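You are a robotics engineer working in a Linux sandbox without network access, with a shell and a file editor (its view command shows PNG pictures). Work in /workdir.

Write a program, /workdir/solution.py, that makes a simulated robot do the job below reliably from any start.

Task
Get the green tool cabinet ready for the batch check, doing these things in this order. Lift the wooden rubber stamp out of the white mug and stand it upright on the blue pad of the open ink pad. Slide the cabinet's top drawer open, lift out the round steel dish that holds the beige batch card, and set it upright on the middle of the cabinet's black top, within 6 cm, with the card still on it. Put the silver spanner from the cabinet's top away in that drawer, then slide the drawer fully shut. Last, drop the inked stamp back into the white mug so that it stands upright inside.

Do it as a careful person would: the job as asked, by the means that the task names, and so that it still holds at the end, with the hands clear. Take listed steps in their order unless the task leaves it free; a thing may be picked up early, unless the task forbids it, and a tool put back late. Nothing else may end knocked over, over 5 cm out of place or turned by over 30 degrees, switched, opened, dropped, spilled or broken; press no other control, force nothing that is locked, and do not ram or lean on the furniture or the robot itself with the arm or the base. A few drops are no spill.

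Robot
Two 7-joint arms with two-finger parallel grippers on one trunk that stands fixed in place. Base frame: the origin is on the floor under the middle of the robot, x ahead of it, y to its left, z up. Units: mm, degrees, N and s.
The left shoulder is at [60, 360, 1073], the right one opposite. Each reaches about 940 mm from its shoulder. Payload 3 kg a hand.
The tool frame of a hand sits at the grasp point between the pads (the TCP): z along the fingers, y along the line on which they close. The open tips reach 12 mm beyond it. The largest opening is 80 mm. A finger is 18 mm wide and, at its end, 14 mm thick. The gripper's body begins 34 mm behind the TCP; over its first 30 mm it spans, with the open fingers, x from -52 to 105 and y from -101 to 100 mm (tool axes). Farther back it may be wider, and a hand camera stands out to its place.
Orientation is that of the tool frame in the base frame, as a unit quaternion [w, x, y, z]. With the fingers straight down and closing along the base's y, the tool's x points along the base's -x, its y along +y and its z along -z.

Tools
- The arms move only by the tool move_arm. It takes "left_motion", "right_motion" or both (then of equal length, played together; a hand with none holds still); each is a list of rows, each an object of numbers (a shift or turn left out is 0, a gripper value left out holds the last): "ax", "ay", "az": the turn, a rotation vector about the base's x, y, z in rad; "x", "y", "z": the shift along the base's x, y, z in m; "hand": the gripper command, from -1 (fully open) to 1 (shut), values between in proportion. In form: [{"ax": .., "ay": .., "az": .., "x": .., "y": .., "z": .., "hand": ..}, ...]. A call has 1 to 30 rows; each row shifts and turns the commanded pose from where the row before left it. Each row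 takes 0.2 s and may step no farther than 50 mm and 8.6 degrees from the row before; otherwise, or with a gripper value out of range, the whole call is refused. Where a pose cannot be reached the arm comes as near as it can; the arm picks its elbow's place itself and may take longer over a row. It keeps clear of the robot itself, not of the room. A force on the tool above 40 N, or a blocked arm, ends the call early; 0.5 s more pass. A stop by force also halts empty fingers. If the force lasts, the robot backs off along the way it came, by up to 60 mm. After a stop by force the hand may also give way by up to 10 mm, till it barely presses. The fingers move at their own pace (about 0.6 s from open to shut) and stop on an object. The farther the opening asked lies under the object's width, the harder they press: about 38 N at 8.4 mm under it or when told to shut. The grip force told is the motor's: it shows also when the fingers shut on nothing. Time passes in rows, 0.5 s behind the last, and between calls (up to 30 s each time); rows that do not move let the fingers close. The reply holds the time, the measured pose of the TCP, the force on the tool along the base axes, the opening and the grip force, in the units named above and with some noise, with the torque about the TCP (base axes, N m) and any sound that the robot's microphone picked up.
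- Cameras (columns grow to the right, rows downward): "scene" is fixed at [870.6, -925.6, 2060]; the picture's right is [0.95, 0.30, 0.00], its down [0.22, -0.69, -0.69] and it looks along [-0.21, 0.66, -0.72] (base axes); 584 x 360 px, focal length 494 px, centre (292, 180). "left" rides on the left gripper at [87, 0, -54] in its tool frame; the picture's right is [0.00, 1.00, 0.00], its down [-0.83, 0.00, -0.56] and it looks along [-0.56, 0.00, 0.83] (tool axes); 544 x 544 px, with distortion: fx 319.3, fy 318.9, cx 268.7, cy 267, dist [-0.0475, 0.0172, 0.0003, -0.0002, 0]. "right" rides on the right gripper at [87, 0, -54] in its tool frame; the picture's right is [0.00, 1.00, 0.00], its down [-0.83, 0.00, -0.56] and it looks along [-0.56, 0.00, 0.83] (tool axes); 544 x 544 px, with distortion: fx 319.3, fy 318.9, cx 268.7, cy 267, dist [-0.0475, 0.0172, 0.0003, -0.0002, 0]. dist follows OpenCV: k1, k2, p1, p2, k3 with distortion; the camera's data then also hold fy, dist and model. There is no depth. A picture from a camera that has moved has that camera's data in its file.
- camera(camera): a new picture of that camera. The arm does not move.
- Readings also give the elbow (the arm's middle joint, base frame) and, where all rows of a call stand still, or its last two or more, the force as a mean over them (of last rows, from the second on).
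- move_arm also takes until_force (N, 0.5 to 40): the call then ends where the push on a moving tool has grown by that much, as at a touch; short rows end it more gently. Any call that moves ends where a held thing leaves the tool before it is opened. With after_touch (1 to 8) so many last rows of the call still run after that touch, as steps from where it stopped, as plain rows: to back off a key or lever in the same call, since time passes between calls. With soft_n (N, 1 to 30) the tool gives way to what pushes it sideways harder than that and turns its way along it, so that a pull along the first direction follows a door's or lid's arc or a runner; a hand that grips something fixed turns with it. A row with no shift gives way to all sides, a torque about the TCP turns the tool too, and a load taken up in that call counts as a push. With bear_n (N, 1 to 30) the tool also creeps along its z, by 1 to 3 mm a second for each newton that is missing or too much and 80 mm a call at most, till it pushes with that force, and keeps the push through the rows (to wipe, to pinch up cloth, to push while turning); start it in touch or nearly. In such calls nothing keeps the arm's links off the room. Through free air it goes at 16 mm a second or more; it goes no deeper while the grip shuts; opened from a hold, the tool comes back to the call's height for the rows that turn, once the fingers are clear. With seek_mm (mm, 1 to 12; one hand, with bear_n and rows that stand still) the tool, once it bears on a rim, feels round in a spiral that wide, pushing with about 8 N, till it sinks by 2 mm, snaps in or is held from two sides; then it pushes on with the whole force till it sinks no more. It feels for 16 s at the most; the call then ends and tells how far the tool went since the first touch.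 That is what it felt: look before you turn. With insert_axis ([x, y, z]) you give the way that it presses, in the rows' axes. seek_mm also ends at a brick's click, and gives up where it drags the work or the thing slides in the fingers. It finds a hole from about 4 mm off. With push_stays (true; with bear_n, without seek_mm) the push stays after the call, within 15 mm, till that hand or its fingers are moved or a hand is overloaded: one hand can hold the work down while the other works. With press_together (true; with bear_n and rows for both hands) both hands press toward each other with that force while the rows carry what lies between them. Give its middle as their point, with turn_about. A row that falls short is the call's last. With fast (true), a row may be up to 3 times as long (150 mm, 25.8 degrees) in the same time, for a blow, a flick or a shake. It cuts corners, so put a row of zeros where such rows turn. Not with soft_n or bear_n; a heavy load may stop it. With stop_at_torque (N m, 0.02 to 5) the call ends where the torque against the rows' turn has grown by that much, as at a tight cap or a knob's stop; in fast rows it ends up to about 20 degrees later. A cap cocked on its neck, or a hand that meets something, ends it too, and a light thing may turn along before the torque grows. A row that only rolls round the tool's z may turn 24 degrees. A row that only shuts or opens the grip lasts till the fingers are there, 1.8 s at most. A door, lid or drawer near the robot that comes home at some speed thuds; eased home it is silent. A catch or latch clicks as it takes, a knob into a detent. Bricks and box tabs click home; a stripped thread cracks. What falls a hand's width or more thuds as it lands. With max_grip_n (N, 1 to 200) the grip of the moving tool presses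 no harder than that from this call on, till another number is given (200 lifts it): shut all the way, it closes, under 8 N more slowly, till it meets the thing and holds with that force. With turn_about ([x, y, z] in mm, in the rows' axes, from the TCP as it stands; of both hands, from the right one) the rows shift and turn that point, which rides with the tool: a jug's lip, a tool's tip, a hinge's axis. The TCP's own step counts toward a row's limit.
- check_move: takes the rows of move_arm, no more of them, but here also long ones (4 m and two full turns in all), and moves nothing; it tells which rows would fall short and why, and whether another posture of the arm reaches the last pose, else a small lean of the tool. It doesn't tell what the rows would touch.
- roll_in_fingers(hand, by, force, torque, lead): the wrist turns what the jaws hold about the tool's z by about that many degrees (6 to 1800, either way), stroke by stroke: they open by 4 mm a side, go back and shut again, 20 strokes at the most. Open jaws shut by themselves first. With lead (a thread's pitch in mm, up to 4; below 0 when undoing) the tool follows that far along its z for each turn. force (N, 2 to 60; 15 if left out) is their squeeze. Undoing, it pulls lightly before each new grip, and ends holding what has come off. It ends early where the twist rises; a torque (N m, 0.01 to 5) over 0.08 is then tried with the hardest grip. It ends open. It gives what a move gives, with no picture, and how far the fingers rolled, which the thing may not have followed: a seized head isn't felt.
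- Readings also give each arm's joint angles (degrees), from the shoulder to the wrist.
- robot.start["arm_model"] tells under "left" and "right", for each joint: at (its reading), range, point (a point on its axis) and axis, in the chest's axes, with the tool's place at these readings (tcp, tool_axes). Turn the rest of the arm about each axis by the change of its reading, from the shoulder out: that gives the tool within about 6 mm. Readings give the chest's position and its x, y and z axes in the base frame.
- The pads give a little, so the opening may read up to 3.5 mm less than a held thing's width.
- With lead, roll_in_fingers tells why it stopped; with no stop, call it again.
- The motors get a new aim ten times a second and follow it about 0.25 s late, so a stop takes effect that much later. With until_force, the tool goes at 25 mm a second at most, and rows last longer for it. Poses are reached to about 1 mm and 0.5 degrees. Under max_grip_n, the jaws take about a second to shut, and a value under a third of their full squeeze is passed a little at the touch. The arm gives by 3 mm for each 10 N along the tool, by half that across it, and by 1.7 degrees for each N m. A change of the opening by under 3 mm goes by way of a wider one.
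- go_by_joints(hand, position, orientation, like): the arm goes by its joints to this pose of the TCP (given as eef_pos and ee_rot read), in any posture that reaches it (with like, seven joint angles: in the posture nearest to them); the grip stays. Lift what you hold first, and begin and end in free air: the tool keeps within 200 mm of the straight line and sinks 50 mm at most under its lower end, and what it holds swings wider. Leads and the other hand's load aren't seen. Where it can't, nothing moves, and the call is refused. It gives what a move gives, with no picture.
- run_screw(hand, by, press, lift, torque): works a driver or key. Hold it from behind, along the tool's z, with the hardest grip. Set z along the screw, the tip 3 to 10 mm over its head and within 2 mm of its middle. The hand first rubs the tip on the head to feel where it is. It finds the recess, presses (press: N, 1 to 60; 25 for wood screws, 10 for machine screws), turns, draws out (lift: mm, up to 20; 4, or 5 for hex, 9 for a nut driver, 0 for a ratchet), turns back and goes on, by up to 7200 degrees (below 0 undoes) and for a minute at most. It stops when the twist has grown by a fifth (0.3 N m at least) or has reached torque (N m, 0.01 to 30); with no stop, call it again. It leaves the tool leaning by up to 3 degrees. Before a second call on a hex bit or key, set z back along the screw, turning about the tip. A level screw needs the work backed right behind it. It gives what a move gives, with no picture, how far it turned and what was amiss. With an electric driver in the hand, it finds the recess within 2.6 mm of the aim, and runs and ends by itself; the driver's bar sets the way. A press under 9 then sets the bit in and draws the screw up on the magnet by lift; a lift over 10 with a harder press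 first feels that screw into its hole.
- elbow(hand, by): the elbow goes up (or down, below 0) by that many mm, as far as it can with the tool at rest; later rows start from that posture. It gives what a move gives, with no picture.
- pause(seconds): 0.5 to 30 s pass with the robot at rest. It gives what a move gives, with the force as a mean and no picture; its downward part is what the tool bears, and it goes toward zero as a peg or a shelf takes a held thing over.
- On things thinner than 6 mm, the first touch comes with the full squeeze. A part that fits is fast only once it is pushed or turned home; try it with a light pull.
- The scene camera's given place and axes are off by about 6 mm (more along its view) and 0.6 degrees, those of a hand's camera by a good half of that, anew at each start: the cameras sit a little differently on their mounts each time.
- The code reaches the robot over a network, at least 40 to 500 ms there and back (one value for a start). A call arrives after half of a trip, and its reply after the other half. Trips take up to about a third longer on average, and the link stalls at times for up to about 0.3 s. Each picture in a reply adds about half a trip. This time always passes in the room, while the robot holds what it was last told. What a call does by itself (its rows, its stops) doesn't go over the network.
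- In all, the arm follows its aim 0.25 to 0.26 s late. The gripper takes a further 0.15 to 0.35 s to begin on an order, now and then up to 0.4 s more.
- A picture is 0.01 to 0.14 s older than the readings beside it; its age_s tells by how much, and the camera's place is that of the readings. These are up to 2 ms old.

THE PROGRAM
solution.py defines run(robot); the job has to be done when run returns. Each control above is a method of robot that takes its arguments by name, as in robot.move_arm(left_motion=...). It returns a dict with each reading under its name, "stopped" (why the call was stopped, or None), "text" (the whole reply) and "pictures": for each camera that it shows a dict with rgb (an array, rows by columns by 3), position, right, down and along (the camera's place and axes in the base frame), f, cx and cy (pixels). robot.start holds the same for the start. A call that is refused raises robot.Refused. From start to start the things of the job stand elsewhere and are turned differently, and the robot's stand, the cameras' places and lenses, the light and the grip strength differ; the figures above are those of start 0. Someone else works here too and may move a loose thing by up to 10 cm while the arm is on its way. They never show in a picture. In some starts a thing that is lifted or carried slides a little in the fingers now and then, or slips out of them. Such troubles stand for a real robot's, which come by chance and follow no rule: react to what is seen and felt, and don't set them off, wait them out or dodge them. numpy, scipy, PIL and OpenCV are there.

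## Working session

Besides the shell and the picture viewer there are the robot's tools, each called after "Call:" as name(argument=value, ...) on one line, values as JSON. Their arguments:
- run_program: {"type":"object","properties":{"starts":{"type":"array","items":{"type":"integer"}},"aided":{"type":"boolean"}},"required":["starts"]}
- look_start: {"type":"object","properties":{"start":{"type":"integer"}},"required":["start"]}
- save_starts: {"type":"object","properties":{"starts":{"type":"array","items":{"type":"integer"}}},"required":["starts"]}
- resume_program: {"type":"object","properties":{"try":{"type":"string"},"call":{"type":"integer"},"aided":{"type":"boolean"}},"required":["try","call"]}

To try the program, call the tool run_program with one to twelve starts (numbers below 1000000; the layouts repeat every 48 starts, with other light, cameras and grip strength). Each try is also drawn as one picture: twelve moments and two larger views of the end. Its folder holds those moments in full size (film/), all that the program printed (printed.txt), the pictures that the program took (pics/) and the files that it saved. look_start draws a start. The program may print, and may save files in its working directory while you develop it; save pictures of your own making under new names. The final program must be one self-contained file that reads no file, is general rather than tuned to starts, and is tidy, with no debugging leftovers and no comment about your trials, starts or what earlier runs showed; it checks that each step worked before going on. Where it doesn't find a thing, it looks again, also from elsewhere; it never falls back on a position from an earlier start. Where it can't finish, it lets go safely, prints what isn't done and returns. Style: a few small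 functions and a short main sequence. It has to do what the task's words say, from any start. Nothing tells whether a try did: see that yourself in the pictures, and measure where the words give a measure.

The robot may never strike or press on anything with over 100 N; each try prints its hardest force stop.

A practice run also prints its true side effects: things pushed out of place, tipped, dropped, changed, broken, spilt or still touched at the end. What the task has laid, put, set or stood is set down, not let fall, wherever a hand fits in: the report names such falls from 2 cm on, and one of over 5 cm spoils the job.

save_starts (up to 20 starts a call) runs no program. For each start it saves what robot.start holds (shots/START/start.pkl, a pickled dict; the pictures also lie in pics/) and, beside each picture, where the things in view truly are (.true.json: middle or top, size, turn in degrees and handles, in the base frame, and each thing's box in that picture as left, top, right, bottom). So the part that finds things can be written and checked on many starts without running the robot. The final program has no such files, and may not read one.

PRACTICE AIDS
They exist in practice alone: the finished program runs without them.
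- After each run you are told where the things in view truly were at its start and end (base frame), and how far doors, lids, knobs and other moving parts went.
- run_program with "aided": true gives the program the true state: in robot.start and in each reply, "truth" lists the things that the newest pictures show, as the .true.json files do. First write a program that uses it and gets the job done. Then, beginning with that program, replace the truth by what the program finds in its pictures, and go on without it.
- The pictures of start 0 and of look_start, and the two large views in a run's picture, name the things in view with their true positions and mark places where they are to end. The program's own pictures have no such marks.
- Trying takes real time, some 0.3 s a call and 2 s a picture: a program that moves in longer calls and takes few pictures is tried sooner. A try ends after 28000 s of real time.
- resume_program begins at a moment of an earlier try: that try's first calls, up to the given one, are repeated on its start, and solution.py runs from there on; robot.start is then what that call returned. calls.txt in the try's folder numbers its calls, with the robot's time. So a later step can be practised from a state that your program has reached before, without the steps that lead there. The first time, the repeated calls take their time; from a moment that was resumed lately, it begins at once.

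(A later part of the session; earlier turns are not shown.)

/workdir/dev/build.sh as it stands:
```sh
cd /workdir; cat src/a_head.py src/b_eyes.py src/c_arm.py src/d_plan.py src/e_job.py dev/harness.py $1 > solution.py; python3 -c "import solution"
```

```bash
cd /workdir && cat src/c_arm.py src/d_plan.py
```

```text
# ----------------------------------------------------------------------------------------- arms

HAND = np.vstack([
    grid([-19, 19], np.linspace(-100, 100, 9), [-34]), grid([-26, 26], np.linspace(-100, 100, 5), [-65, -95]),
    grid([-52], [-15, 15], [-45, -83]), grid([72, 109], [-15, 15], [-49, -83]), [[45, 0, -76]],
    ring(45, -105, 8), ring(60, -135, 8), ring(48, -170, 8)])
CROWN = ring(44, -280, 8)                       # the far end of the wrist
STRETCH = 719                                   # shoulder to wrist with the elbow straight
HIGH = 1220                                     # above this height the hands travel freely


def fingers(opening):
    """Points on the outside of the two fingers, for each opening."""
    profile = (0, 11), (7, 11), (14.5, 11), (0, 2), (14.5, 2), (0, -6), (14.5, -6), (20, -16), (0, -26), (26, -26)
    shut = np.array([[x, side * (y + 0.01), z] for x, side, (y, z) in product((-9, 0, 9), (-1, 1), profile)])
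    return shut + np.multiply.outer(opening, np.sign(shut) * [0, 0.5, 0])


class Arm:
    """One arm, moved by poses in the cabinet's frame."""

    def __init__(self, robot, name, cabinet):
        self.robot, self.name, self.side = robot, name, 1 if name == "left" else -1
        self.reply, self.parked = robot.start, False
        self.cabinet, self.aim = np.eye(4), tool_pose(robot.start, name)
        self.refer_to(cabinet)

    def refer_to(self, cabinet):
        self.cabinet, self.aim = cabinet, np.linalg.inv(cabinet) @ self.cabinet @ self.aim
        self.shoulder = placed(np.linalg.inv(cabinet), [[60, 360 * self.side, 1073]])[0]

    def read(self, what):
        return self.reply[f"{self.name}_{what}"]

    def pose(self):
        return np.linalg.inv(self.cabinet) @ tool_pose(self.reply, self.name)

    def wrist(self, poses):
        """For tool poses: the wrist's place, the reach to spare, and the angle of the last joint."""
        x, z = poses[..., :3, 0], poses[..., :3, 2]
        out = poses[..., :3, 3] - 207 * z - self.shoulder
        across = unit(out - (out * z).sum(-1, keepdims=True) * z)
        out = out - 88 * across
        roll = np.degrees(np.arctan2(-(x * np.cross(z, across)).sum(-1), -(x * across).sum(-1)))
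        return self.shoulder + out, STRETCH - np.linalg.norm(out, axis=-1), (225 - self.side * roll) % 360 - 225

    def slack(self, poses):
        """How far (mm or degrees) the poses are from the limits of the arm."""
        _, spare, roll = self.wrist(poses)
        return np.minimum.reduce([spare, STRETCH - spare - 300, 110 - roll, roll + 200])

    def body(self, poses):
        """Points on the outside of the hand, the wrist and the forearm."""
        wrist = self.wrist(poses)[0]
        back = unit(self.shoulder - wrist)
        aside = unit(np.cross(back, [0, 0, 1]))
        under = [wrist + a * back + b * aside - [0, 0, 58] for a in (0, 70, 140) for b in (-80, -27, 27, 80)]
        return np.concatenate([placed(poses, HAND), placed(poses, CROWN), np.stack(under, -2)], -2)

    def within_reach(self, pose):
        """The pose, drawn toward the shoulder as far as the reach asks."""
        while self.wrist(pose)[1] < 4:
            pose = shifted(pose, 2 * unit((self.shoulder - pose[:3, 3]) * [1, 1, 0]))
        return pose

    def rows(self, poses, steps, swing=8):
        rows, last = [], self.aim
        for pose, step in zip(poses, np.broadcast_to(steps, len(poses))):
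            shift = pose[:3, 3] - last[:3, 3]
            spin = Rotation.from_matrix(pose[:3, :3] @ last[:3, :3].T).as_rotvec()
            count = int(max(np.linalg.norm(shift) / step, np.degrees(np.linalg.norm(spin)) / swing)) + 1
            values = np.r_[self.cabinet[:3, :3] @ shift / 1000, self.cabinet[:3, :3] @ spin] / count
            rows += [dict(zip(("x", "y", "z", "ax", "ay", "az"), values.tolist()))] * count
            last = pose
        return rows

    def can_move(self, *poses):
        rows = self.rows(poses, 1000, swing=170)
        return "fall short" not in self.robot.check_move(**{self.name + "_motion": rows})["text"]

    def move(self, *poses, step=45, **options):
        """Go through the poses in straight lines; False if the arm stopped or fell short."""
        rows, self.parked = self.rows(poses, step), False
        for first in range(0, len(rows), 30):
            self.reply = self.robot.move_arm(**{self.name + "_motion": rows[first:first + 30]}, **options)
            if self.reply["stopped"] or "out of reach" in self.reply["text"]:
                self.aim = self.pose()
                return False
        self.aim = poses[-1]
        return True

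    def ease_to(self, pose, force, *via):
        """Go the last bit slowly, making up for the arm's own error; returns the way left at a touch."""
        way, self.aim = [self.aim, *via], self.pose()
        way.append(shifted(pose, (way[-1] - pose)[:3, 3] * 20 / max(gap(way[-1], pose), 20)))
        self.move(*way, pose, step=[6] * len(way) + [3], until_force=force)
        return gap(self.pose(), pose)

    def grip(self, opening):
        """Set the fingers; returns the width of what they hold."""
        for _ in range(3):
            self.reply = self.robot.move_arm(**{self.name + "_motion": [{"hand": float(1 - opening / 40)}]})
            if not self.reply["stopped"]:
                break
            self.aim = self.pose()
            self.move(shifted(self.aim, [0, 0, 1]))
        return self.holds()

    def straddle(self, pose, opening):
        """Ease the open fingers round a thing; if their backs brush against something, narrow them and go on.
        Returns the way left."""
        left = self.ease_to(pose, 4)
        if 2.5 < left < 12:
            self.grip(opening - 5)
            left = self.ease_to(pose, 4)
        return left

    def holds(self):
        return self.read("opening") if self.read("finger_force") > 8 else 0

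    def in_the_open(self, pose):
        """The pose, kept well off the wall and within reach."""
        return self.off_the_wall(shifted(pose, [min(WALL - 160 - pose[0, 3], 0), 0, 0]))

    def off_the_wall(self, pose):
        """The pose, moved as far as it takes to keep the wrist off the wall and within reach."""
        return self.within_reach(shifted(pose, [min(WALL - 30 - self.body(pose)[:, 0].max(), 0), 0, 0]))

    def rise(self):
        if self.aim[2, 3] < HIGH - 1:
            self.move(self.in_the_open(raised(self.aim, HIGH)))

    def fly(self, pose):
        """Take the empty hand to a high pose, and the arm to its plain elbow-up posture."""
        self.rise()
        pose = self.in_the_open(pose)
        ends = np.array([self.aim[:3, 3], pose[:3, 3]]) - self.shoulder
        swing = unit(unit(ends).sum(0)) * np.linalg.norm(ends, axis=1).max() + self.shoulder
        if swing[0] > WALL - 130 and gap(self.aim, pose) > 200:     # in one swing it would come near the wall
            self.fly(shifted(pose, (ends[0] - ends[1]) / 2))
        wrist, _, roll = self.wrist(pose)
        out = self.cabinet[:3, :3] @ (wrist - self.shoulder)
        goal = self.cabinet @ pose
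        try:
            self.reply = self.robot.go_by_joints(
                hand=self.name, position=goal[:3, 3].tolist(),
                orientation=np.roll(Rotation.from_matrix(goal[:3, :3]).as_quat(), 1).tolist(),
                like=[float(-self.side * np.degrees(np.arctan2(out[1], out[0]))), 20, 0, 80, 0, 80, float(roll)])
        except self.robot.Refused:
            return self.can_move(pose) and self.move(pose)
        self.aim, self.parked = self.pose() if self.reply["stopped"] else pose, False
        return not self.reply["stopped"]

    def lookout(self, target, azimuth):
        """A high pose from which the camera, facing about that way, has a point in the middle of its clear view."""
        spot = self.in_the_open(at(*target[:2], 1370, azimuth) @ at(-230) @ hand_down())[:3, 3]
        x, y, z = target - spot
        lean = np.clip(np.degrees(np.arctan2(np.hypot(x, y) + 87, 54 - z)) - 26, 0, 40)
        return at(*spot) @ hand_down(np.degrees(np.arctan2(y, x)), lean)

    def glide(self, goal, via):
        """Take the hand by way of a point to a pose, turning it the way round that the wrist allows."""
        start, spin = self.aim, Rotation.from_matrix((goal @ np.linalg.inv(self.aim))[:3, :3])
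        twist = (np.degrees(2 * np.arctan2(*spin.as_quat()[2:])) + 180) % 360 - 180
        swing = (Rotation.from_euler("z", -twist, degrees=True) * spin).as_rotvec()
        paths = []
        for angle in (twist, twist - 360 * np.sign(twist)):
            times = np.linspace(0, 1, 3 + 2 * int(max(abs(angle), 60 * np.linalg.norm(swing)) / 48))
            path = np.array([at(yaw=angle * t) for t in times])
            path[:, :3, :3] = path[:, :3, :3] @ Rotation.from_rotvec(times[:, None] * swing).as_matrix() @ start[:3, :3]
            path[:, :3, 3] = np.transpose([np.interp(times, (0, 0.5, 1), xs) for xs in zip(start[:3, 3], via, goal[:3, 3])])
            paths.append(path)
        path = min(paths, key=lambda poses: abs(np.diff(self.wrist(poses)[2])).sum())
        keep = self.in_the_open if abs(twist) + 60 * np.linalg.norm(swing) > 30 else self.within_reach
        return self.move(*map(keep, path[1:-1]), goal, step=30)

    def park(self):
        if not self.parked:
            azimuth = 25 * self.side - yaw_of(self.cabinet)
            self.parked = self.fly(at(*self.shoulder[:2], 1350, azimuth) @ at(480) @ hand_down())


def tool_pose(reply, hand):
    """A hand's measured pose in the base frame."""
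    pose = at(*reply[hand + "_eef_pos"])
    pose[:3, :3] = Rotation.from_quat(np.roll(reply[hand + "_ee_rot"], -1)).as_matrix()
    return pose


# ------------------------------------------------------------------------------------- planning

class Kind:
    """How a thing is handled: its grips with their costs, its outline, and the fingers' settings."""

    def __init__(self, grips, outline, opening, widths, sag, carry, hub=0):
        self.grips = np.array([grip for grip, _ in grips])
        self.costs = np.array([cost for _, cost in grips], float)
        self.outline, self.opening = outline, opening
        self.widths = widths                            # the ranges in which the fingers hold it, and it alone
        self.sag = sag                                  # how far it may hang lower than thought
        self.carry, self.hub = carry, hub               # the height at which a point on its axis is carried


def tip_depth(lean):
    """How far the lowest corner of a leaning finger lies under the grasp point."""
    return 11 * np.cos(np.radians(lean)) + 9 * np.sin(np.radians(lean))


def fallen_grips():
    """Grips, with their costs, for the fallen stamp: at its knob, and across its block's thickness, width or length."""
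    for azimuth, side, lean, roll, skew in grid(range(0, 360, 90), (0, -13, 13), range(45, 136, 15), (0, 180), (0, -27, 27)):
        yield at(z=KNOB - 1) @ hand_down(azimuth + side, lean) @ at(0, 0, -5, roll + skew), (abs(side) + abs(skew)) / 4
    for end, azimuth, side, roll, skew in grid((0, 180), range(90, 271, 15), (0, -14, 14), (-90, 90), (0, -14, 14)):
        yield at(yaw=end) @ at(23, 0, 9.5) @ hand_down(azimuth, 90 + side, roll + skew) @ at(z=-4), 4 + (abs(side) + abs(skew)) / 4
    for end, skew, lean, roll in grid(range(0, 360, 90), (0, -14, 14), range(90, 175, 12), (0, 180)):
        yield at(yaw=end) @ at(4 if end % 180 else 21, 0, 9.5) @ turn("x", skew) @ hand_down(180, lean, roll) @ at(z=-2), 4 + abs(skew) / 4


def at_block(grips):
    return grips[..., 2, 3] < KNOB / 2


def stamp_opening(grips, at_knob):
    """How wide the fingers open for each grip of the stamp."""
    return np.where(at_block(grips), 2 * abs(grips[..., :3, 1]) @ BASE + 17, at_knob).clip(0, 80)


def clears_stamp(grip):
    """Whether the open hand fits round the stamp at a grip."""
    half = stamp_opening(grip, 39) / 2
    hand = [box(-20, 20, -100, 100, -99, -34), box(-52, 0, -15, 15, -83, -45),
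            *[box(-9, 9, *sorted([s * half, s * (half + thick)]), -34, end) for s in (-1, 1) for thick, end in ((14.5, 11), (21, -10))]]
    return clearance(placed(np.linalg.inv(grip), LOOKS["stamp"].shape[:, :3]), hand) > 1


STAMP_OUTLINE = np.vstack([grid([-31, 0, 31], [-16, 16], [3, 19]), ring(16, KNOB, 4), [[0, 0, 78]]])
KINDS = {
    "stamp": Kind([(at(z=KNOB) @ hand_down(azimuth, lean) @ at(-min(lean / 5, 6), 0, -6.5, roll),
                    0.25 * lean + 2 * (roll and lean > 30))
                   for azimuth, lean, roll in grid(range(0, 360, 15), range(0, 57, 8), (0, 180))],
                  STAMP_OUTLINE, opening=38, widths=[(24, 33)], sag=14, carry=1116, hub=KNOB),
    "fallen stamp": Kind([(grip, cost) for grip, cost in fallen_grips() if clears_stamp(grip)],
                         STAMP_OUTLINE, opening=39, widths=[(14, 18.5), (24, 33), (57, 64)], sag=14, carry=1116, hub=KNOB),
    "dish": Kind([(at(yaw=angle) @ at(y=48, z=17) @ turn("x", -16) @ at(z=tip_depth(lean))
                   @ hand_down(azimuth, lean, roll), 0.2 * lean)
                  for angle, azimuth, lean, roll in grid(range(0, 360, 15), (0, 180), (0, 15, 30, 42), (0, 180))
                  if lean or not azimuth],
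                 np.vstack([ring(55, 35), ring(45, 3), grid([-64, 0, 64], [-38, 38], [CARD_HEIGHT])]),
                 opening=24, widths=[(0.5, 8)], sag=26, carry=1070),
    "spanner": Kind([(at(x=along, z=2 + tip_depth(lean)) @ hand_down(azimuth, lean, roll), 0.2 * abs(along) + 0.4 * lean)
                     for along, azimuth, lean, roll in grid(range(-48, 37, 12), (0, 180), (0, 12, 25), (0, 180))
                     if lean or not azimuth],
                    grid(np.linspace(-87, 87, 7), [-13, 13], [4]), opening=26, widths=[(2, 16)], sag=22, carry=1070)}
# What the things take up: upright cylinders by the middle of their top and their radius; for the stamp, balls.
BULK = {"mug": [(0, 0, 80, 44), (62, 0, 72, 14)], "dish": [(0, 0, 35, 56), (0, 0, 15, 74)],
        "stamp": [(x, 0, 10, 16) for x in (-18, 0, 18)] + [(0, 0, 30, 8), (0, 0, 45, 11), (0, 0, KNOB, 16)],
        "pad": [(x, y, z, 42) for x in (-22, 22) for y, z in ((0, 2), (72, -7))],
        "spanner": [(x, 0, 7, 8.5) for x in range(-54, 55, 12)] + [(-76, 0, 9, 12), (73, 0, 9, 16)]}
POKES = np.array([at(z=2 + tip_depth(lean)) @ hand_down(azimuth, lean, roll)
                  for azimuth, lean, roll in grid(range(0, 360, 30), (0, 45), (0, 180)) if lean or not roll])
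TIGHT, AMPLE = -3, 22                           # the least room that may still do, and more than enough


class Room:
    """What is known of the cabinet: where the things are and how far the drawer is out."""

    def __init__(self):
        self.things, self.drawer = {}, 0.0

    def kind(self, name):
        return KINDS["fallen stamp" if name == "stamp" and not upright(self.things[name]) else name]

    def opening(self, name, grips):
        opening = self.kind(name).opening
        return stamp_opening(grips, opening) if name == "stamp" else np.full(grips.shape[:-2], opening)
< truncated lines 277-280 >
...f.things[name][2, :3]))

    def in_mug(self, poses):
        off = poses[..., :3, 3] - self.things["mug"][:3, 3]
        return (np.linalg.norm(off[..., :2], axis=-1) < 25) & (off[..., 2] < MUG_HEIGHT - 15)

    def surfaces(self):
        return [box(FACE, -FACE, -340, 340, RAIL, TOP), box(LIP - self.drawer, -FACE, -313, 313, 0, FLOOR),
                box(WALL, 2000, -3000, 3000, 0, 3000)]

    def edges(self):
        """The mat's rim and the drawer's walls."""
        solids = [box(LIP - self.drawer, INSIDE_FRONT - self.drawer, -313, 313, 800, PULL_TOP)]
        for s in (-1, 1):
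            solids += [box(*sorted([s * MAT[0], -s * FACE]), -340, 340, RAIL, RIM),
                       box(FACE, -FACE, *sorted([s * MAT[1], s * 340]), RAIL, RIM),
                       box(INSIDE_FRONT - self.drawer, 0, *sorted([s * INSIDE_SIDE, s * 320]), 800, PULL_TOP)]
        return solids

    def bulk(self, but=()):
        """The things, as upright cylinders."""
        tops = [(placed(pose, [point])[0] + [0, 0, radius * (name == "stamp")], radius)
                for name, pose in self.things.items() if name not in but for *point, radius in BULK[name]]
        return [cylinder(top, radius, (FLOOR if top[2] < RAIL else TOP) - 20, top[2]) for top, radius in tops]

    def obstacles(self, but=()):
        return self.edges() + self.bulk(but)

    def slide(self, to):
        """Note that the drawer, with what lies in it, has moved."""
        for name, pose in self.things.items():
            if pose[2, 3] < RAIL:
                self.things[name] = shifted(pose, [self.drawer - to, 0, 0])
        self.drawer = to

    def ways(self, name, poses):
        """For each pose of a thing, the shifts that take it out from under the top or out of the mug and up to
        its carrying height; the stamp rises away from a near edge."""
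        kind, ways = self.kind(name), np.zeros((len(poses), 4, 3))
        under = placed(poses, kind.outline)[..., 0].max(-1) - FACE + 10
        ways[:, 2:, 0] = -np.where(poses[:, 2, 3] < RAIL, under.clip(0), 0)[:, None]
        ways[:, 1:3, 2] = 24
        if name == "stamp":
            ways[:, 2, 2] += 62 * self.in_mug(poses)
            inward = poses[:, :3, 3].clip([-110, -200, 0], [WALL, 200, HIGH]) - poses[:, :3, 3]
            room = clearance(poses[:, None, :3, 3] + inward[:, None] * [[0.5], [1]], self.bulk(["stamp", "pad"]))
            ways[:, 3] = inward * (room[:, None] > 60)
        ways[:, 3, 2] = np.maximum(kind.carry - poses[:, 2, 3] - kind.hub * poses[:, 2, 2], ways[:, 2, 2])
        return ways

    def ease(self, arm, name, poses, grips):
        """The least room (to the arm's limits and to the obstacles) with the thing at each of the
        poses in each of the grips, on the whole way up from there; below -100 where that can't work."""
        if len(poses) > 1 and len(poses) * len(grips) > 2000:
            return np.vstack([self.ease(arm, name, half, grips) for half in np.array_split(poses, 2)])
        ways = self.ways(name, poses)
        ways = np.concatenate([ways, ways[:, 2:].mean(1, keepdims=True)], 1)
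        tools = shifted(np.repeat((poses[:, None] @ grips)[:, :, None], 5, 2), ways[:, None])
        inside = np.broadcast_to(self.in_mug(poses)[:, None] & (name == "stamp"), tools.shape[:2])
        lean = np.degrees(np.arccos(-tools[:, :, 0, 2, 2].clip(-1, 1)))
        ease = np.minimum(arm.slack(tools[:, :, :3]).min(-1), np.where(inside, 30 - 0.56 * lean, 2 * (70 - lean))).clip(None, AMPLE)
        good = ease > TIGHT
        tools = tools[good]
        body = clearance(arm.body(tools), self.obstacles([name]) + self.surfaces()).min(-1)
        tips = placed(tools[:, :3], fingers(self.opening(name, grips)[good.nonzero()[1], None]))
        room = np.where(inside[good], AMPLE, clearance(tips, self.obstacles([name])).min(-1))
        room = np.minimum(2 * room + 3, 12 * clearance(tips[:, 0], self.surfaces()) + 8)
        ease[good] = np.minimum.reduce([ease[good], body, np.maximum(room, room / 5)])
        return ease - 30 * (ease <= 0) - 100 * (ease <= TIGHT)

    def roomy(self, arms, name):
        return any(self.ease(arm, name, self.things[name][None], self.kind(name).grips).max() > 9 for arm in arms)

    def best_goals(self, arm, name, grips, goals):
        """For each grip: the worth of the best of the goals, and that goal."""
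        poses, costs = goals
        worth = self.ease(arm, name, poses, grips) - costs[:, None]
        return worth.max(0), poses[worth.argmax(0)]

    def plan(self, arms, name, goals, missed):
        """The worth, arm and grip of the best way to take a thing to one of the goals; grips near
        poses of the hand that have missed it are worth less."""
        kind, plans = self.kind(name), []
        costs = kind.costs + [sum(20 * (change(self.things[name] @ grip, miss) < 20) for miss in missed) for grip in kind.grips]
        for arm in arms:
            take = self.ease(arm, name, self.things[name][None], kind.grips)[0]
            good = np.flatnonzero(take > -100)
            if len(good):
                put = self.best_goals(arm, name, kind.grips[good], goals)[0]
                worth = np.minimum(take[good], put) + 0.2 * (take[good] + put) - costs[good]
                plans.append((worth.max(), arm, kind.grips[good[worth.argmax()]]))
        return max(plans, key=lambda plan: plan[0], default=(-np.inf, None, None))

    def free(self, name, poses, costs, margin):
        """Those of the poses at which the thing touches nothing; a tight place costs more."""
        room = clearance(placed(poses, KINDS[name].outline), self.obstacles([name]))
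        if room.max() <= 3:
            raise Failed(f"there is no room for the {name}")
        return poses[room > 3], (costs + (margin - room).clip(0))[room > 3]

    def anywhere(self, arms, name, rests):
        """Roomy places on the top, handy for both arms, with the thing resting in one of the given ways."""
        spots = grid(range(-120, 121, 30), range(-210, 211, 30), [TOP + 5])
        room = clearance(spots[:, None], self.obstacles([name]))
        reach = np.sort([np.linalg.norm(spots - arm.shoulder, axis=1) for arm in arms], 0)
        order = np.argsort(0.7 * reach[1] + 0.3 * reach[0] - 2.5 * room.clip(None, 130) + 1000 * (room < 45))
        chosen = []
        for spot in spots[order]:
            if len(chosen) < 6 and all(np.linalg.norm(spot - other) > 50 for other in chosen):
                chosen.append(spot)
        poses = np.array([at(x, y, TOP, yaw) @ rest for x, y, _ in chosen for yaw in range(0, 360, 30) for rest in rests])
        return self.free(name, poses, np.zeros(len(poses)), 20)

    def spare(self, arms, name):
        """Places for setting a thing down anyhow, if possible upright."""
        poses, costs = self.anywhere(arms, name, all_rests(name))
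        return poses, costs + 10 * (poses[:, 2, 2] < 0.9)

    def standing(self, arms):
        """Places for standing the stamp up; from a slight tilt it settles by itself."""
        tilts = [at()] + [at(z=10) @ turn("y", angle) for angle in (-18, 18)] + [at(z=2) @ turn("x", angle) for angle in (-9, 9)]
        poses, costs = self.anywhere(arms, "stamp", tilts)
        return poses, costs + 3 * (poses[:, 2, 2] < 0.999)

    def on_pad(self):
        shifts = grid((-11, 0, 11), (-6, 0, 6), (-8, 0, 8, 172, 180, 188))
        off = abs(shifts[:, 0]) * 0.5 + abs(shifts[:, 1]) + abs((shifts[:, 2] + 90) % 180 - 90) * 0.7
        return np.array([self.things["pad"] @ at(x, y, 0, yaw) for x, y, yaw in shifts])[off < 12], off[off < 12]

    def stamp_on_pad(self):
        stamp = np.linalg.inv(self.things["pad"]) @ self.things["stamp"]
        return upright(stamp) and (abs(placed(stamp, STAMP_OUTLINE)[:, :2]) < [52, 33]).all()

    def stamp_in_mug(self):
        stamp = self.things["stamp"]
        return upright(stamp) and self.in_mug(stamp) and stamp[2, 3] < TOP + 20

    def into_mug(self):
        return np.array([at(*self.things["mug"][:2, 3], TOP + MUG_FLOOR, yaw) for yaw in range(0, 360, 15)]), np.zeros(24)

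    def on_middle(self):
        spots = np.vstack([[[0, 0, 0]], ring(20, count=6), ring(40, count=8)])
        poses = np.array([at(x, y, TOP, yaw) for x, y, _ in spots for yaw in range(0, 360, 20)])
        return self.free("dish", poses, 0.25 * np.hypot(poses[:, 0, 3], poses[:, 1, 3]), 15)

    def into_drawer(self, name="spanner", heights=(0, 15, 40)):
        """Places in the open part of the drawer; where the hand doesn't fit in, a little over its floor."""
        middle = (INSIDE_FRONT - self.drawer + FACE) / 2
        spots = grid((-45, 0), (-160, -80, 0, 80, 160), heights, range(0, 360, 30))
        poses = np.array([at(middle + x, y, FLOOR + z, yaw) for x, y, z, yaw in spots])
        clear = placed(poses, KINDS[name].outline)[..., 0].max(1) < FACE - 10
        return self.free(name, poses[clear], abs(spots[clear, :3]) @ [0.05, 0.01, 0.7], 12)

    def shoves(self, arms, starts, costs, by, solids):
        """The easiest few ways to slide shut fingers from one of the poses: their worth, arm, first pose and stroke."""
        tools, plans = np.array([shifted(starts, t * by) for t in (0, 0.5, 1)]), []
        for arm, other in (arms, arms[::-1]):
            free = np.minimum(clearance(arm.body(tools), solids + self.surfaces() + [cylinder(other.shoulder, 170, 0, 1500)]),
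                              clearance(placed(tools, HAND), [cylinder(arm.shoulder, 130, 0, 1500)]))
            ease = np.minimum(arm.slack(tools), 3 * free).min(0).clip(None, 60)
            plans += [(worth, arm, start, by) for worth, start in zip((ease - costs)[ease > 0], starts[ease > 0])]
        return sorted(plans, key=lambda plan: -plan[0])[:4]

    def hooks(self, arms):
        """Shoves that draw the dish out from under the top, the longest first."""
        x, y, z = self.things["dish"][:3, 3]
        starts = np.array([at(x - 34, y, FLOOR + tip + tip_depth(lean)) @ hand_down(0, lean, roll)
                           for tip, lean, roll in grid((19, 25), (0, 15, 30, 45), (0, 180))])
        return [self.shoves(arms, starts, 0, np.array([-stroke, 0, 0]), self.obstacles(["dish"]))
                for stroke in (80, 60, 45, 30) if z < RAIL and x - stroke > FACE - 95]

    def nudges(self, arms, name):
        """Shoves that drag the spanner or push the fallen stamp; those that leave it handiest come first."""
        pose, kind, others, nudges = self.things[name], self.kind(name), self.obstacles([name]), []
        for starts, costs, by, after in drags(pose) if name == "spanner" else pushes(pose):
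            path = clearance(np.linspace(placed(pose, kind.outline), placed(after, kind.outline), 9), others)
            if path[-1] < 2 or path.min() < min(path[0], 2) - 1:
                continue
            tips = placed(starts, fingers(0))
            room = np.minimum.reduce([clearance(tips, others if name == "spanner" else self.obstacles())]
                                     + [clearance(tips + t * by, others) for t in (0.25, 0.5, 0.75)])
            shoves = self.shoves(arms, starts[room > -1], (costs + 4 * (4 - room).clip(0))[room > -1], by, others)
            ease = max(self.ease(arm, name, after[None], kind.grips).max() for arm in arms)
            if shoves and (ease > -100 or min(unit(pose[:3, 3] - arm.shoulder) @ unit(by) for arm in arms) < -0.5):
                nudges.append((ease + shoves[0][0] / 4, shoves))
        return [shoves for _, shoves in sorted(nudges, key=lambda nudge: -nudge[0])]

    def halfway(self, arms, name, goals):
        """Free places from which one of the arms can take the thing on to the goals."""
        kind, (poses, costs) = self.kind(name), self.anywhere(arms, name, [self.rest(name)])
        if self.things[name][2, 3] < RAIL:
            poses, costs = map(np.concatenate, zip((poses, costs), self.into_drawer(name, [0])))
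        onward = np.full(len(poses), -200.0)
        for arm in arms:
            take = self.ease(arm, name, poses, kind.grips)
            good = take.max(0) > 0
            if good.any():
                put = self.best_goals(arm, name, kind.grips[good], goals)[0]
                worth = np.minimum(take[:, good], put) - kind.costs[good]
                onward = np.maximum(onward, worth.max(1))
        return poses, costs + (AMPLE - 5 - onward).clip(0) + [100 * (change(pose, self.things[name]) < 25) for pose in poses]

    def via(self, name, start, end):
        """A point by which to carry a thing, so that it passes neither over other things nor near an edge."""
        vias = np.vstack([[(start + end) / 2], grid(range(-300, 121, 30), range(-270, 271, 45), [end[2]])])
        times = np.linspace(0, 1, 8)[:, None, None]
        points = np.concatenate([start + times * (vias - start), vias + times * (end - vias)]) * [1, 1, 0] + [0, 0, TOP + 5]
        room = np.minimum.reduce([clearance(points[:, :, None], self.bulk([name])) + 30, MAT[1] - abs(points[..., 1]),
                                  points[..., 0] + MAT[0] + self.drawer])
        lengths = np.linalg.norm([vias - start, end - vias], axis=2)
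        return vias[(lengths * (1 + (90 - room).clip(0).reshape(2, 8, -1).mean(1) / 12)).sum(0).argmin()]


def drags(pose):
    """Ways to press on the spanner and slide it, or swing it round by one end: first poses of the fingers, their
    costs, the stroke and the outcome."""
    plumb = POKES[POKES[:, 2, 2] < -0.99]
    pokes = np.vstack([POKES, at(y=-5) @ plumb, at(y=5) @ plumb])
    costs = 0.4 * abs(pokes[:, 1, 3]) + 10 * abs(pokes[:, 0, 2]) + 25 * abs(pokes[:, 1, 2])
    for along, (x, y, _) in product((0, -48, 48), np.vstack([ring(35, count=12), ring(65, count=12)])):
        swing = np.sign(along) * np.degrees(np.arctan2(y, 125 + np.sign(along) * x))
        yield (pose @ at(along, 0, 5) @ pokes, costs + abs(along) / 6, pose[:3, :3] @ [x, y, 0],
               pose @ at(along + x, y, 0, swing) @ at(-along))


def pushes(pose):
    """Likewise for pushing the fallen stamp, at its middle or off it."""
    points, backs = np.array(BULK["stamp"])[:, :3], np.arange(6, 56, 2)
    for way, aside in grid(range(0, 360, 30), (0, -0.6, 0.6)):
        frame = at(*placed(pose, points).mean(0)[:2], TOP, yaw_of(pose) + way)
        x, y, _ = placed(np.linalg.inv(frame) @ pose, points).T
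        line = aside * (abs(y).max() + 14)
        if not aside or abs(line) > 20:
            starts = np.vstack([frame @ at(x[abs(y - line).argsort()[:2]].min() - back, line) @ POKES for back in backs])
            costs = np.repeat(backs / 4, len(POKES)) + 12 * abs(aside) + 24 * (way % 90 > 0)
            yield starts, costs, 62 * frame[:3, 0], frame @ at(55 - 50 * abs(aside), yaw=-45 * aside) @ np.linalg.inv(frame) @ pose


def all_rests(name):
    return [rest @ turn("z", flip) for rest in LOOKS[name].rests for flip in (0, 180)]


def upright(pose):
    return pose[2, 2] > 0.95
```

```bash
cd /workdir && cat src/e_job.py; cat dev/harness.py
```

```text
# ---------------------------------------------------------------------------------------- doing

class Job:
    """The robot's two arms at work on the cabinet."""

    def __init__(self, robot):
        self.robot, self.room = robot, Room()
        self.eyes = Eyes(robot, self.room)
        self.arms = [Arm(robot, name, self.eyes.cabinet) for name in ("left", "right")]

    def make_way_for(self, arm):
        for other in self.arms:
            if other is not arm:
                other.park()

    def stand_clear(self):
        """Set down whatever is still in a hand, and take both hands away."""
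        for arm in self.arms:
            if arm.holds() > 0.5:
                arm.ease_to(raised(arm.aim, FLOOR), 3)
                arm.grip(40)
            arm.park()

    def lookouts(self, target):
        """Send one hand after another to one place after another from which it sees a point."""
        for azimuth, arm in product((0, 55, -55), sorted(self.arms, key=lambda arm: np.linalg.norm(arm.shoulder - target))):
            self.make_way_for(arm)
            if arm.fly(arm.lookout(target, azimuth)):
                yield arm

    def locate_cabinet(self):
        if not any(self.eyes.align(arm.name) for arm in self.lookouts(np.array([-30, 0, TOP]))):
            raise Failed("I can't make out the cabinet")
        for arm in self.arms:
            arm.refer_to(self.eyes.cabinet)

    def look(self, arm, *wanted):
        """Whether a hand's camera sees all the wanted things from where it is."""
        return set(wanted) <= self.eyes.survey(self.eyes.view(arm.name), *wanted)

    def find(self, *names, near=(-30, 0, TOP)):
        """Look afresh for the things: first near a point, then all over the top and the open drawer."""
        missing, drawer = set(names), [(FACE - self.room.drawer / 2, y, FLOOR) for y in (-150, 150)]
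        for target in [near, (0, -200, TOP), (0, 200, TOP)] + (drawer if self.room.drawer > 50 else []):
            for arm in islice(self.lookouts(np.array(target, float)), 3):
                missing -= self.eyes.survey(self.eyes.view(arm.name), *missing)
                if not missing:
                    return
        raise Failed("I can't find the " + " and the ".join(missing))

    def way(self, arm, name, pose, grip):
        """The hand's poses from a thing's place up to its carrying height, and on to where it sees that place."""
        tools = [shifted(pose @ grip, by) for by in self.room.ways(name, pose[None])[0]]
        back = 100 + 60 * max(tools[0][2, 0], 0)
        view = raised(shifted(tools[2], -back * tools[0][:3, 2]), tools[3][2, 3] + 15)
        return [tools[0], *map(arm.within_reach, tools[1:]), arm.off_the_wall(view)]

    def look_from(self, arm, view, name):
        """Whether a thing shows from a pose of the hand, or else from farther off."""
        farther = shifted(view, (self.room.things[name] - view @ at(z=220))[:3, 3])
        farther = arm.off_the_wall(raised(farther, max(farther[2, 3], view[2, 3] + 20)))
        return any(arm.move(pose) and self.look(arm, name) for pose in (view, farther))

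    def holding(self, arm, name):
        return any(low < arm.holds() < high for low, high in self.room.kind(name).widths)

    def pick(self, arm, name, grip, missed):
        """Take a thing up; False if it wasn't where expected or didn't come along."""
        opening, things, expected = self.room.opening(name, grip), self.room.things, self.room.things[name]
        view = self.way(arm, name, expected, grip)[-1]
        self.make_way_for(arm)
        arm.grip(opening)
        if arm.fly(raised(view, HIGH)) and self.look_from(arm, view, name):
            if change(things[name], expected) > 16:
                return False
            *way, view = self.way(arm, name, things[name], grip)
            above = arm.within_reach(raised(way[2], way[3][2, 3]))
            leeway = 10 if name == "stamp" and at_block(grip) else 4.5
            if (arm.move(above, way[2], way[1], step=25) and arm.straddle(way[0], opening) < leeway
                    and arm.grip(0) and self.holding(arm, name)):
                arm.move(*way[1:], step=20)
                if self.holding(arm, name):
                    return True
            else:
                missed.append(way[0])
            self.let_go(arm, name, grip)
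        else:
            missed.append(expected @ grip)
        self.find(name, near=expected[:3, 3])
        return False

    def let_go(self, arm, name, grip):
        arm.grip(self.room.opening(name, grip) - 2)
        arm.move(arm.within_reach(raised(arm.aim, max(arm.aim[2, 3], 1100))), step=25)

    def carry(self, arm, name, goal):
        arm.glide(goal, self.room.via(name, arm.aim[:3, 3], goal[:3, 3]))
        return self.holding(arm, name)

    def regrip(self, arm, name, grip, *wanted):
        """Look with a thing in the hand; returns the grip as it is now, and whether the wanted things showed."""
        view, pose = self.eyes.view(arm.name), arm.pose() @ np.linalg.inv(grip)
        if name == "stamp":
            pose = self.eyes.stamp_in_hand(view, pose)
            self.eyes.fit_mouth(view, pose)
        return np.linalg.inv(pose) @ arm.pose(), set(wanted) <= self.eyes.survey(view, *wanted, **{name: pose})

    def bring_over(self, arm, name, grip, goals, marks):
        """Carry the held thing over the best goal, looking on the way for the things that mark it; returns the way
        down and the grip, or None if the thing is lost, the marks don't show or no goal can be reached."""
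        heights, looking = [0, 70, 140], ()
        for left in range(6, -1, -1):
            grip, seen = self.regrip(arm, name, grip, *looking)
            looking = marks = () if looking and seen else marks
            worth, poses = self.room.best_goals(arm, name, grip[None], goals())
            if worth[0] < -100 or marks and not heights:
                return None
            *_, above, view = way = self.way(arm, name, poses[0], grip)
            if marks:
                aside = 100 * view[:3, 1] * np.sign((arm.aim / 2 - view)[:2, 3] @ view[:2, 1] + 1e-6)
                above = arm.in_the_open(shifted(view, aside + [0, 0, heights.pop(0)]))
            elif change(above, arm.aim) < 20 or not left:
                return way, grip
            if not self.carry(arm, name, above):
                return None

    def set_down(self, arm, name, way, grip):
        """Lower the held thing to its place; unless it has met something too early, let go and look at it."""
        goal, _, near, above, view = way
        place, approach = goal @ np.linalg.inv(grip), [raised(above, min(above[2, 3], goal[2, 3] + 110))]
        beyond = 2 if FLOOR + 5 < place[2, 3] < RAIL else 12
        if self.room.in_mug(place):
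            *approach, near = (shifted(near, [0, 0, z]) for z in (4, -3, -4))   # to take up the arm's play first
            goal, beyond = shifted(goal, [0, 0, 14]), 0     # any lower, the fingers could catch under the mug's lip
        if arm.move(above, *approach, step=25):
            early = arm.ease_to(shifted(goal, [0, 0, -beyond]), 3, near) - beyond
            log("early", early)
            if early < self.room.kind(name).sag and self.holding(arm, name):
                pose = arm.pose() @ np.linalg.inv(grip)
                self.let_go(arm, name, grip)
                self.room.things[name] = pose
                if not self.look_from(arm, view, name):
                    self.find(name, near=pose[:3, 3])
                return True
        if self.holding(arm, name):
            arm.move(raised(arm.aim, above[2, 3]), above, step=20)
        return False

    def put(self, arm, name, grip, goals, marks):
        """Set the held thing down at the best of the goals, or else on a free place; False if it fell."""
        for aims, signs in [(goals, marks)] * 3 + [(lambda: self.room.spare(self.arms, name), ())] * 2:
            over = self.bring_over(arm, name, grip, aims, signs)
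            if over and self.set_down(arm, name, *over):
                return True
            if not self.holding(arm, name):
                break
        else:
            arm.ease_to(raised(arm.aim, FLOOR), 3)
        self.let_go(arm, name, grip)
        self.find(name, *marks, near=(*arm.aim[:2, 3], TOP))
        return False

    def loosen(self, name):
        """Slide a thing that the fingers can't get round to where they can; False if there is no way."""
        room = self.room
        if room.roomy(self.arms, name) or room.kind(name) is KINDS["stamp"]:
            return False
        for shoves in room.hooks(self.arms) if name == "dish" else room.nudges(self.arms, name):
            if self.shove(shoves, press=name == "spanner"):
                self.find(name, near=room.things[name][:3, 3])
                return True
        return False

    def bring(self, name, goals, done, *marks):
        """Set a thing down at one of the goals, even if it has fallen there; if need be, first stand it up,
        slide it clear or set it down halfway."""
        room, missed, nudges, laid, halfway = self.room, [], 0, True, False
        for _ in range(20):
            if laid and done():
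                return
            aims, signs = (goals, marks) if upright(room.things[name]) else (lambda: room.standing(self.arms), ())
            worth, arm, grip = room.plan(self.arms, name, aims(), missed)
            log("plan", name, round(worth, 1), arm and arm.name, upright(room.things[name]), arm and name == "stamp" and ('knob' if grip[2,3]>30 else 'LWT'[abs(grip[:3,1]).argmax()]))
            if worth < 10 and nudges < 5 and self.loosen(name):
                nudges += 1
                continue
            stops = room.halfway(self.arms, name, aims()) if arm and worth < (-50 if halfway and laid else 8) else None
            detour = stops and room.plan(self.arms, name, stops, missed)
            halfway = bool(detour) and detour[0] > worth + 6
            if halfway:
                log("plan relay", name, round(detour[0], 1), detour[1] and detour[1].name, name == "stamp" and ('knob' if detour[2][2,3]>30 else 'LWT'[abs(detour[2][:3,1]).argmax()]))
                (worth, arm, grip), aims, signs = detour, lambda: stops, ()
            if worth < -100:
                break
            laid = self.pick(arm, name, grip, missed) and self.put(arm, name, grip, aims, signs)
            if laid:
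                missed.clear()
        if not done():
            raise Failed(f"I can't get the {name} to its place")

    def shove(self, shoves, press=False):
        """Carry out the first of the shoves that the fingers get down to, if asked pressing lightly on the way;
        returns how far they went."""
        manner = dict(bear_n=5, insert_axis=[0, 0, -1]) if press else {}
        for _, arm, start, by in shoves:
            log("shove", _, arm.name, start[:3, 3], start[:3, 2], by)
            self.make_way_for(arm)
            if not arm.fly(raised(start, HIGH)):
                continue
            arm.grip(0)
            if arm.move(shifted(start, [0, 0, 30]), step=25) and arm.ease_to(start, 4) < 6:
                way = unit(by)
                arm.move(shifted(start, by - 25 * way), shifted(start, by), step=(5, 2), until_force=14, **manner)
                went = (arm.pose() - start)[:3, 3] @ way
                arm.move(*(shifted(arm.aim, [0, 0, z] - 8 * way) for z in (6 * press, 130)), step=25)
                return went
            arm.move(shifted(start, [0, 0, 130]))
        return 0

    def widest(self):
        """How far the drawer can come out before it meets the foot of an arm."""
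        widest = TRAVEL
        for x, y, _ in (arm.shoulder for arm in self.arms):
            aside = max(abs(y) - 313, 0)
            if aside < 85:
                widest = min(widest, LIP - x - np.sqrt(85 ** 2 - aside ** 2))
        return widest - 7 * (200 < widest < TRAVEL)

    def pull_ways(self, out):
        """Arms and poses for drawing the shut drawer out: level fingers that pinch the pull."""
        def strain(choice):
            arm, y, azimuth = choice
            wrists = [[LIP - x - 207, y - 3.5 * azimuth, PULL] - arm.shoulder for x in (0, out)]
            return max(abs(np.linalg.norm(wrists, axis=1) - 480)) + 5 * abs(azimuth)

        for arm, y, azimuth in sorted(product(self.arms, range(-250, 251, 50), (0, -15, 15)), key=strain)[:30]:
            roll = 90 if arm.shoulder[1] > y else -90
            way = [at(LIP + x, y, PULL + z) @ hand_down(azimuth, lean, roll) for x, z, lean in
                   [(-45, 200, 45), (-30, 0, 90), (3, 0, 90), (3 - out, 0, 90), (-25 - out, 0, 90), (-25 - out, 200, 45)]]
            if arm.can_move(*way):
                log("pull", arm.name, y, azimuth)
                yield arm, way

    def pull_drawer(self, out):
        self.make_way_for(None)
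        for arm, (above, before, start, end, behind, away) in self.pull_ways(out):
            arm.grip(50)
            if arm.move(above, before) and arm.ease_to(start, 5) < 6 and 20 < arm.grip(0) < 28:
                start = arm.pose()
                arm.move(end, step=18)
                self.room.slide(start[0, 3] - arm.pose()[0, 3])
            arm.grip(50)
            back = arm.aim[:3, 3] - end[:3, 3]
            arm.move(shifted(behind, back), shifted(away, back))
            log("drawer", self.room.drawer)
            if self.room.drawer > out - 15:
                return
            arm.park()
        raise Failed("the drawer doesn't come out")

    def shove_drawer(self, to):
        """Slide the drawer with shut fingers: behind its front to open it, on its pull to shut it."""
        room = self.room
        way, touch, lean = (-1, INSIDE_FRONT + 9, 0) if to > room.drawer else (1, LIP - 15, 22)
        for _ in range(3):
            starts = np.array([at(touch - room.drawer - 15 * way, y, PULL + lean / 3 - 2) @ hand_down(0, lean, roll)
                               for y, roll in grid(range(-240, 241, 40), (0, 180))])
            length = abs(to - room.drawer) + (15 if to else 25)
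            went = self.shove(room.shoves(self.arms, starts, abs(starts[:, 1, 3]) / 20, np.array([way * length, 0, 0]), room.bulk()))
            room.slide(room.drawer - way * max(went - 15, 0))
            log("drawer", room.drawer)
            if abs(room.drawer - to) < 8:
                return
        raise Failed("the drawer doesn't slide all the way")


def ink_stamp(job):
    room = job.room
    job.locate_cabinet()
    job.find("mug", "stamp", "pad", "spanner")
    job.bring("stamp", room.on_pad, room.stamp_on_pad, "pad")


def open_drawer(job):
    job.pull_drawer(min(AJAR, job.widest()))
    if job.widest() > job.room.drawer + 8:
        job.shove_drawer(job.widest())


def centre_dish(job):
    job.bring("dish", job.room.on_middle, lambda: gap(job.room.things["dish"], at(z=TOP)) < 52)


def move_dish(job):
    job.find("dish", near=(FACE - job.room.drawer / 2, 0, FLOOR))
    centre_dish(job)


def stow_spanner(job):
    job.bring("spanner", job.room.into_drawer, lambda: job.room.things["spanner"][2, 3] < RAIL)


def shut_drawer(job):
    job.shove_drawer(0)
    del job.room.things["spanner"]


def return_stamp(job):
    for _ in range(2):
        job.find("mug", "stamp", "dish")
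        centre_dish(job)
        job.bring("stamp", job.room.into_mug, job.room.stamp_in_mug, "mug")


STEPS = [("stand the stamp on the ink pad", ink_stamp), ("open the top drawer", open_drawer),
         ("set the dish on the middle of the top", move_dish), ("put the spanner in the drawer", stow_spanner),
         ("shut the drawer", shut_drawer), ("put the stamp back in the mug", return_stamp)]


def run(robot):
    job, left = Job(robot), list(STEPS)
    try:
        while left:
            left[0][1](job)
            left.pop(0)
    except (Failed, robot.Refused) as why:
        print(f"Stopped: {why}. Not done:", "; ".join(name for name, _ in left))
    job.stand_clear()




# ---- development harness
import pickle, time
np.set_printoptions(precision=1, suppress=True, linewidth=200)
NOW={}
def truth_poses(truth):
    N={'rubber stamp':'stamp','enamel mug':'mug','spanner':'spanner','steel parts dish':'dish'}; out={}
    for t in truth:
        n=N.get(t['name'])
        if t['name']=='ink pad' and 'top' in t: n='pad'; p=at(*t['top'],t['yaw'])
        elif n is None: continue
        elif n=='stamp':
            c=np.array(t['centre']); p=at(*c,t['yaw'])
            if t['tilt']>3:
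                z=unit(np.array(t['handles'][0])-c); x=unit(p[:3,0]-z*(z@p[:3,0])+[0,0,1e-3]); p[:3,:3]=np.c_[x,np.cross(z,x),z]
            p=p@at(z=-39)
        else:
            p=at(*t['centre'][:2],t['foot_top_z'][0]+(2 if n=='spanner' else 0),t['yaw'])
            if n=='mug': p=p@at(-15.5)
        out[n]=(p,t.get('tilt',0))
    return out
def show(p): return '%s y%d'%(np.round(p[:3,3]).astype(int),yaw_of(p))+(' t%d'%np.degrees(np.arccos(p[2,2].clip(-1,1))) if p[2,2]<.998 else '')
def log(*a):
    if a[0] in ('   see','   held'):
        name,score,pose=('stamp',*a[1:]) if a[0]=='   held' else a[1:4]; wanted=a[0]=='   held' or a[4]; a=[a[0],name+'!'*wanted,'%.2f'%score]
        if score<.3 and not wanted: return
        if pose is not None:
            a.append(show(pose)); T=NOW.get('truth',{}).get(name)
            if T:
                t=np.linalg.inv(NOW['job'].eyes.cabinet)@T[0]; a.append('err %s'%(pose-t)[:3,3])
                if gap(pose,t)>5 and score>LOOKS[name].least or T[1]>3: a.append(('WRONG ' if gap(pose,t)>5 else '')+'true %s tilt %d'%(show(t),T[1]))
    print(*a, file=open('log.txt', 'a'))
class Spy:
    def __init__(s, robot): s._r=robot; s.start=robot.start; s.Refused=robot.Refused; s.n=0; s.keep(robot.start)
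    def keep(s,r):
        if r.get('pictures'):
            pickle.dump({k:v for k,v in r.items() if k!='text'},open('shot%03d.pkl'%s.n,'wb')); NOW['truth']=truth_poses(r.get('truth',[]))
    def __getattr__(s, name):
        def call(**kw):
            try: r=getattr(s._r,name)(**kw)
            except s.Refused as e: log('REFUSED',name,e); raise
            s.n+=1
            if name=='camera':
                j=NOW.get('job'); r['state']=j and dict(things=dict(j.room.things),drawer=j.room.drawer,cabinet=j.eyes.cabinet,mount=j.eyes.mounts[kw['camera']])
                log('#%d'%s.n,'camera',kw['camera']); s.keep(r); return r
            if name=='check_move':
                if 'short' in r['text']: log('#%d'%s.n,'check',r['text'][:130])
                return r
            h=kw.get('hand') or ('left' if 'left_motion' in kw else 'right')
            rows=kw.get(h+'_motion',[]); j=NOW.get('job'); C=np.linalg.inv(j.eyes.cabinet) if j else np.eye(4)
            ex=[l.replace('the force on the tool changed by as much as was asked; the commanded pose now lies on the row\'s line, as far along as the tool got','touch')[:200] for l in r['text'].split('\n') if not l.startswith(('left_','right_','chest','clock','truth','stops so')) and 'joints allow' not in l]
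            log('#%d'%s.n,r['clock'],h[0].upper(),name[:4],len(rows),kw.get('until_force',''),(C@tool_pose(r,h))[:3,3],'F',np.round(r[h+'_wrist_force']).astype(int),'w',r[h+'_opening'],'q',np.round(r[h+'_joint angles']).astype(int),*ex)
            return r
        return call
_move=Arm.move
def _m(self,*poses,**kw):
    r=_move(self,*poses,**kw); e=self.pose()[:3,3]-poses[-1][:3,3]
    if np.linalg.norm(e)>3.5 and 'until_force' not in kw: log('      off',e,'lean',round(np.degrees(np.arccos(-poses[-1][2,2].clip(-1,1)))))
    return r
Arm.move=_m
_init=Job.__init__
def _i(self,robot): _init(self,robot); NOW['job']=self
Job.__init__=_i
_loc=Job.locate_cabinet
def _l(self):
    rough=self.eyes.cabinet; _loc(self); log('cabinet',self.eyes.cabinet[:2,3],'%.2f'%yaw_of(self.eyes.cabinet),'rough',rough[:2,3])
Job.locate_cabinet=_l
_run=run
def run(robot):
    t=time.process_time()
    try: _run(Spy(robot))
    finally: log('cpu',time.process_time()-t)
```

```bash
cd /workdir && sh dev/build.sh && ls runs | tail -3
```

```text
061_start47
061_start73
061_start85
```

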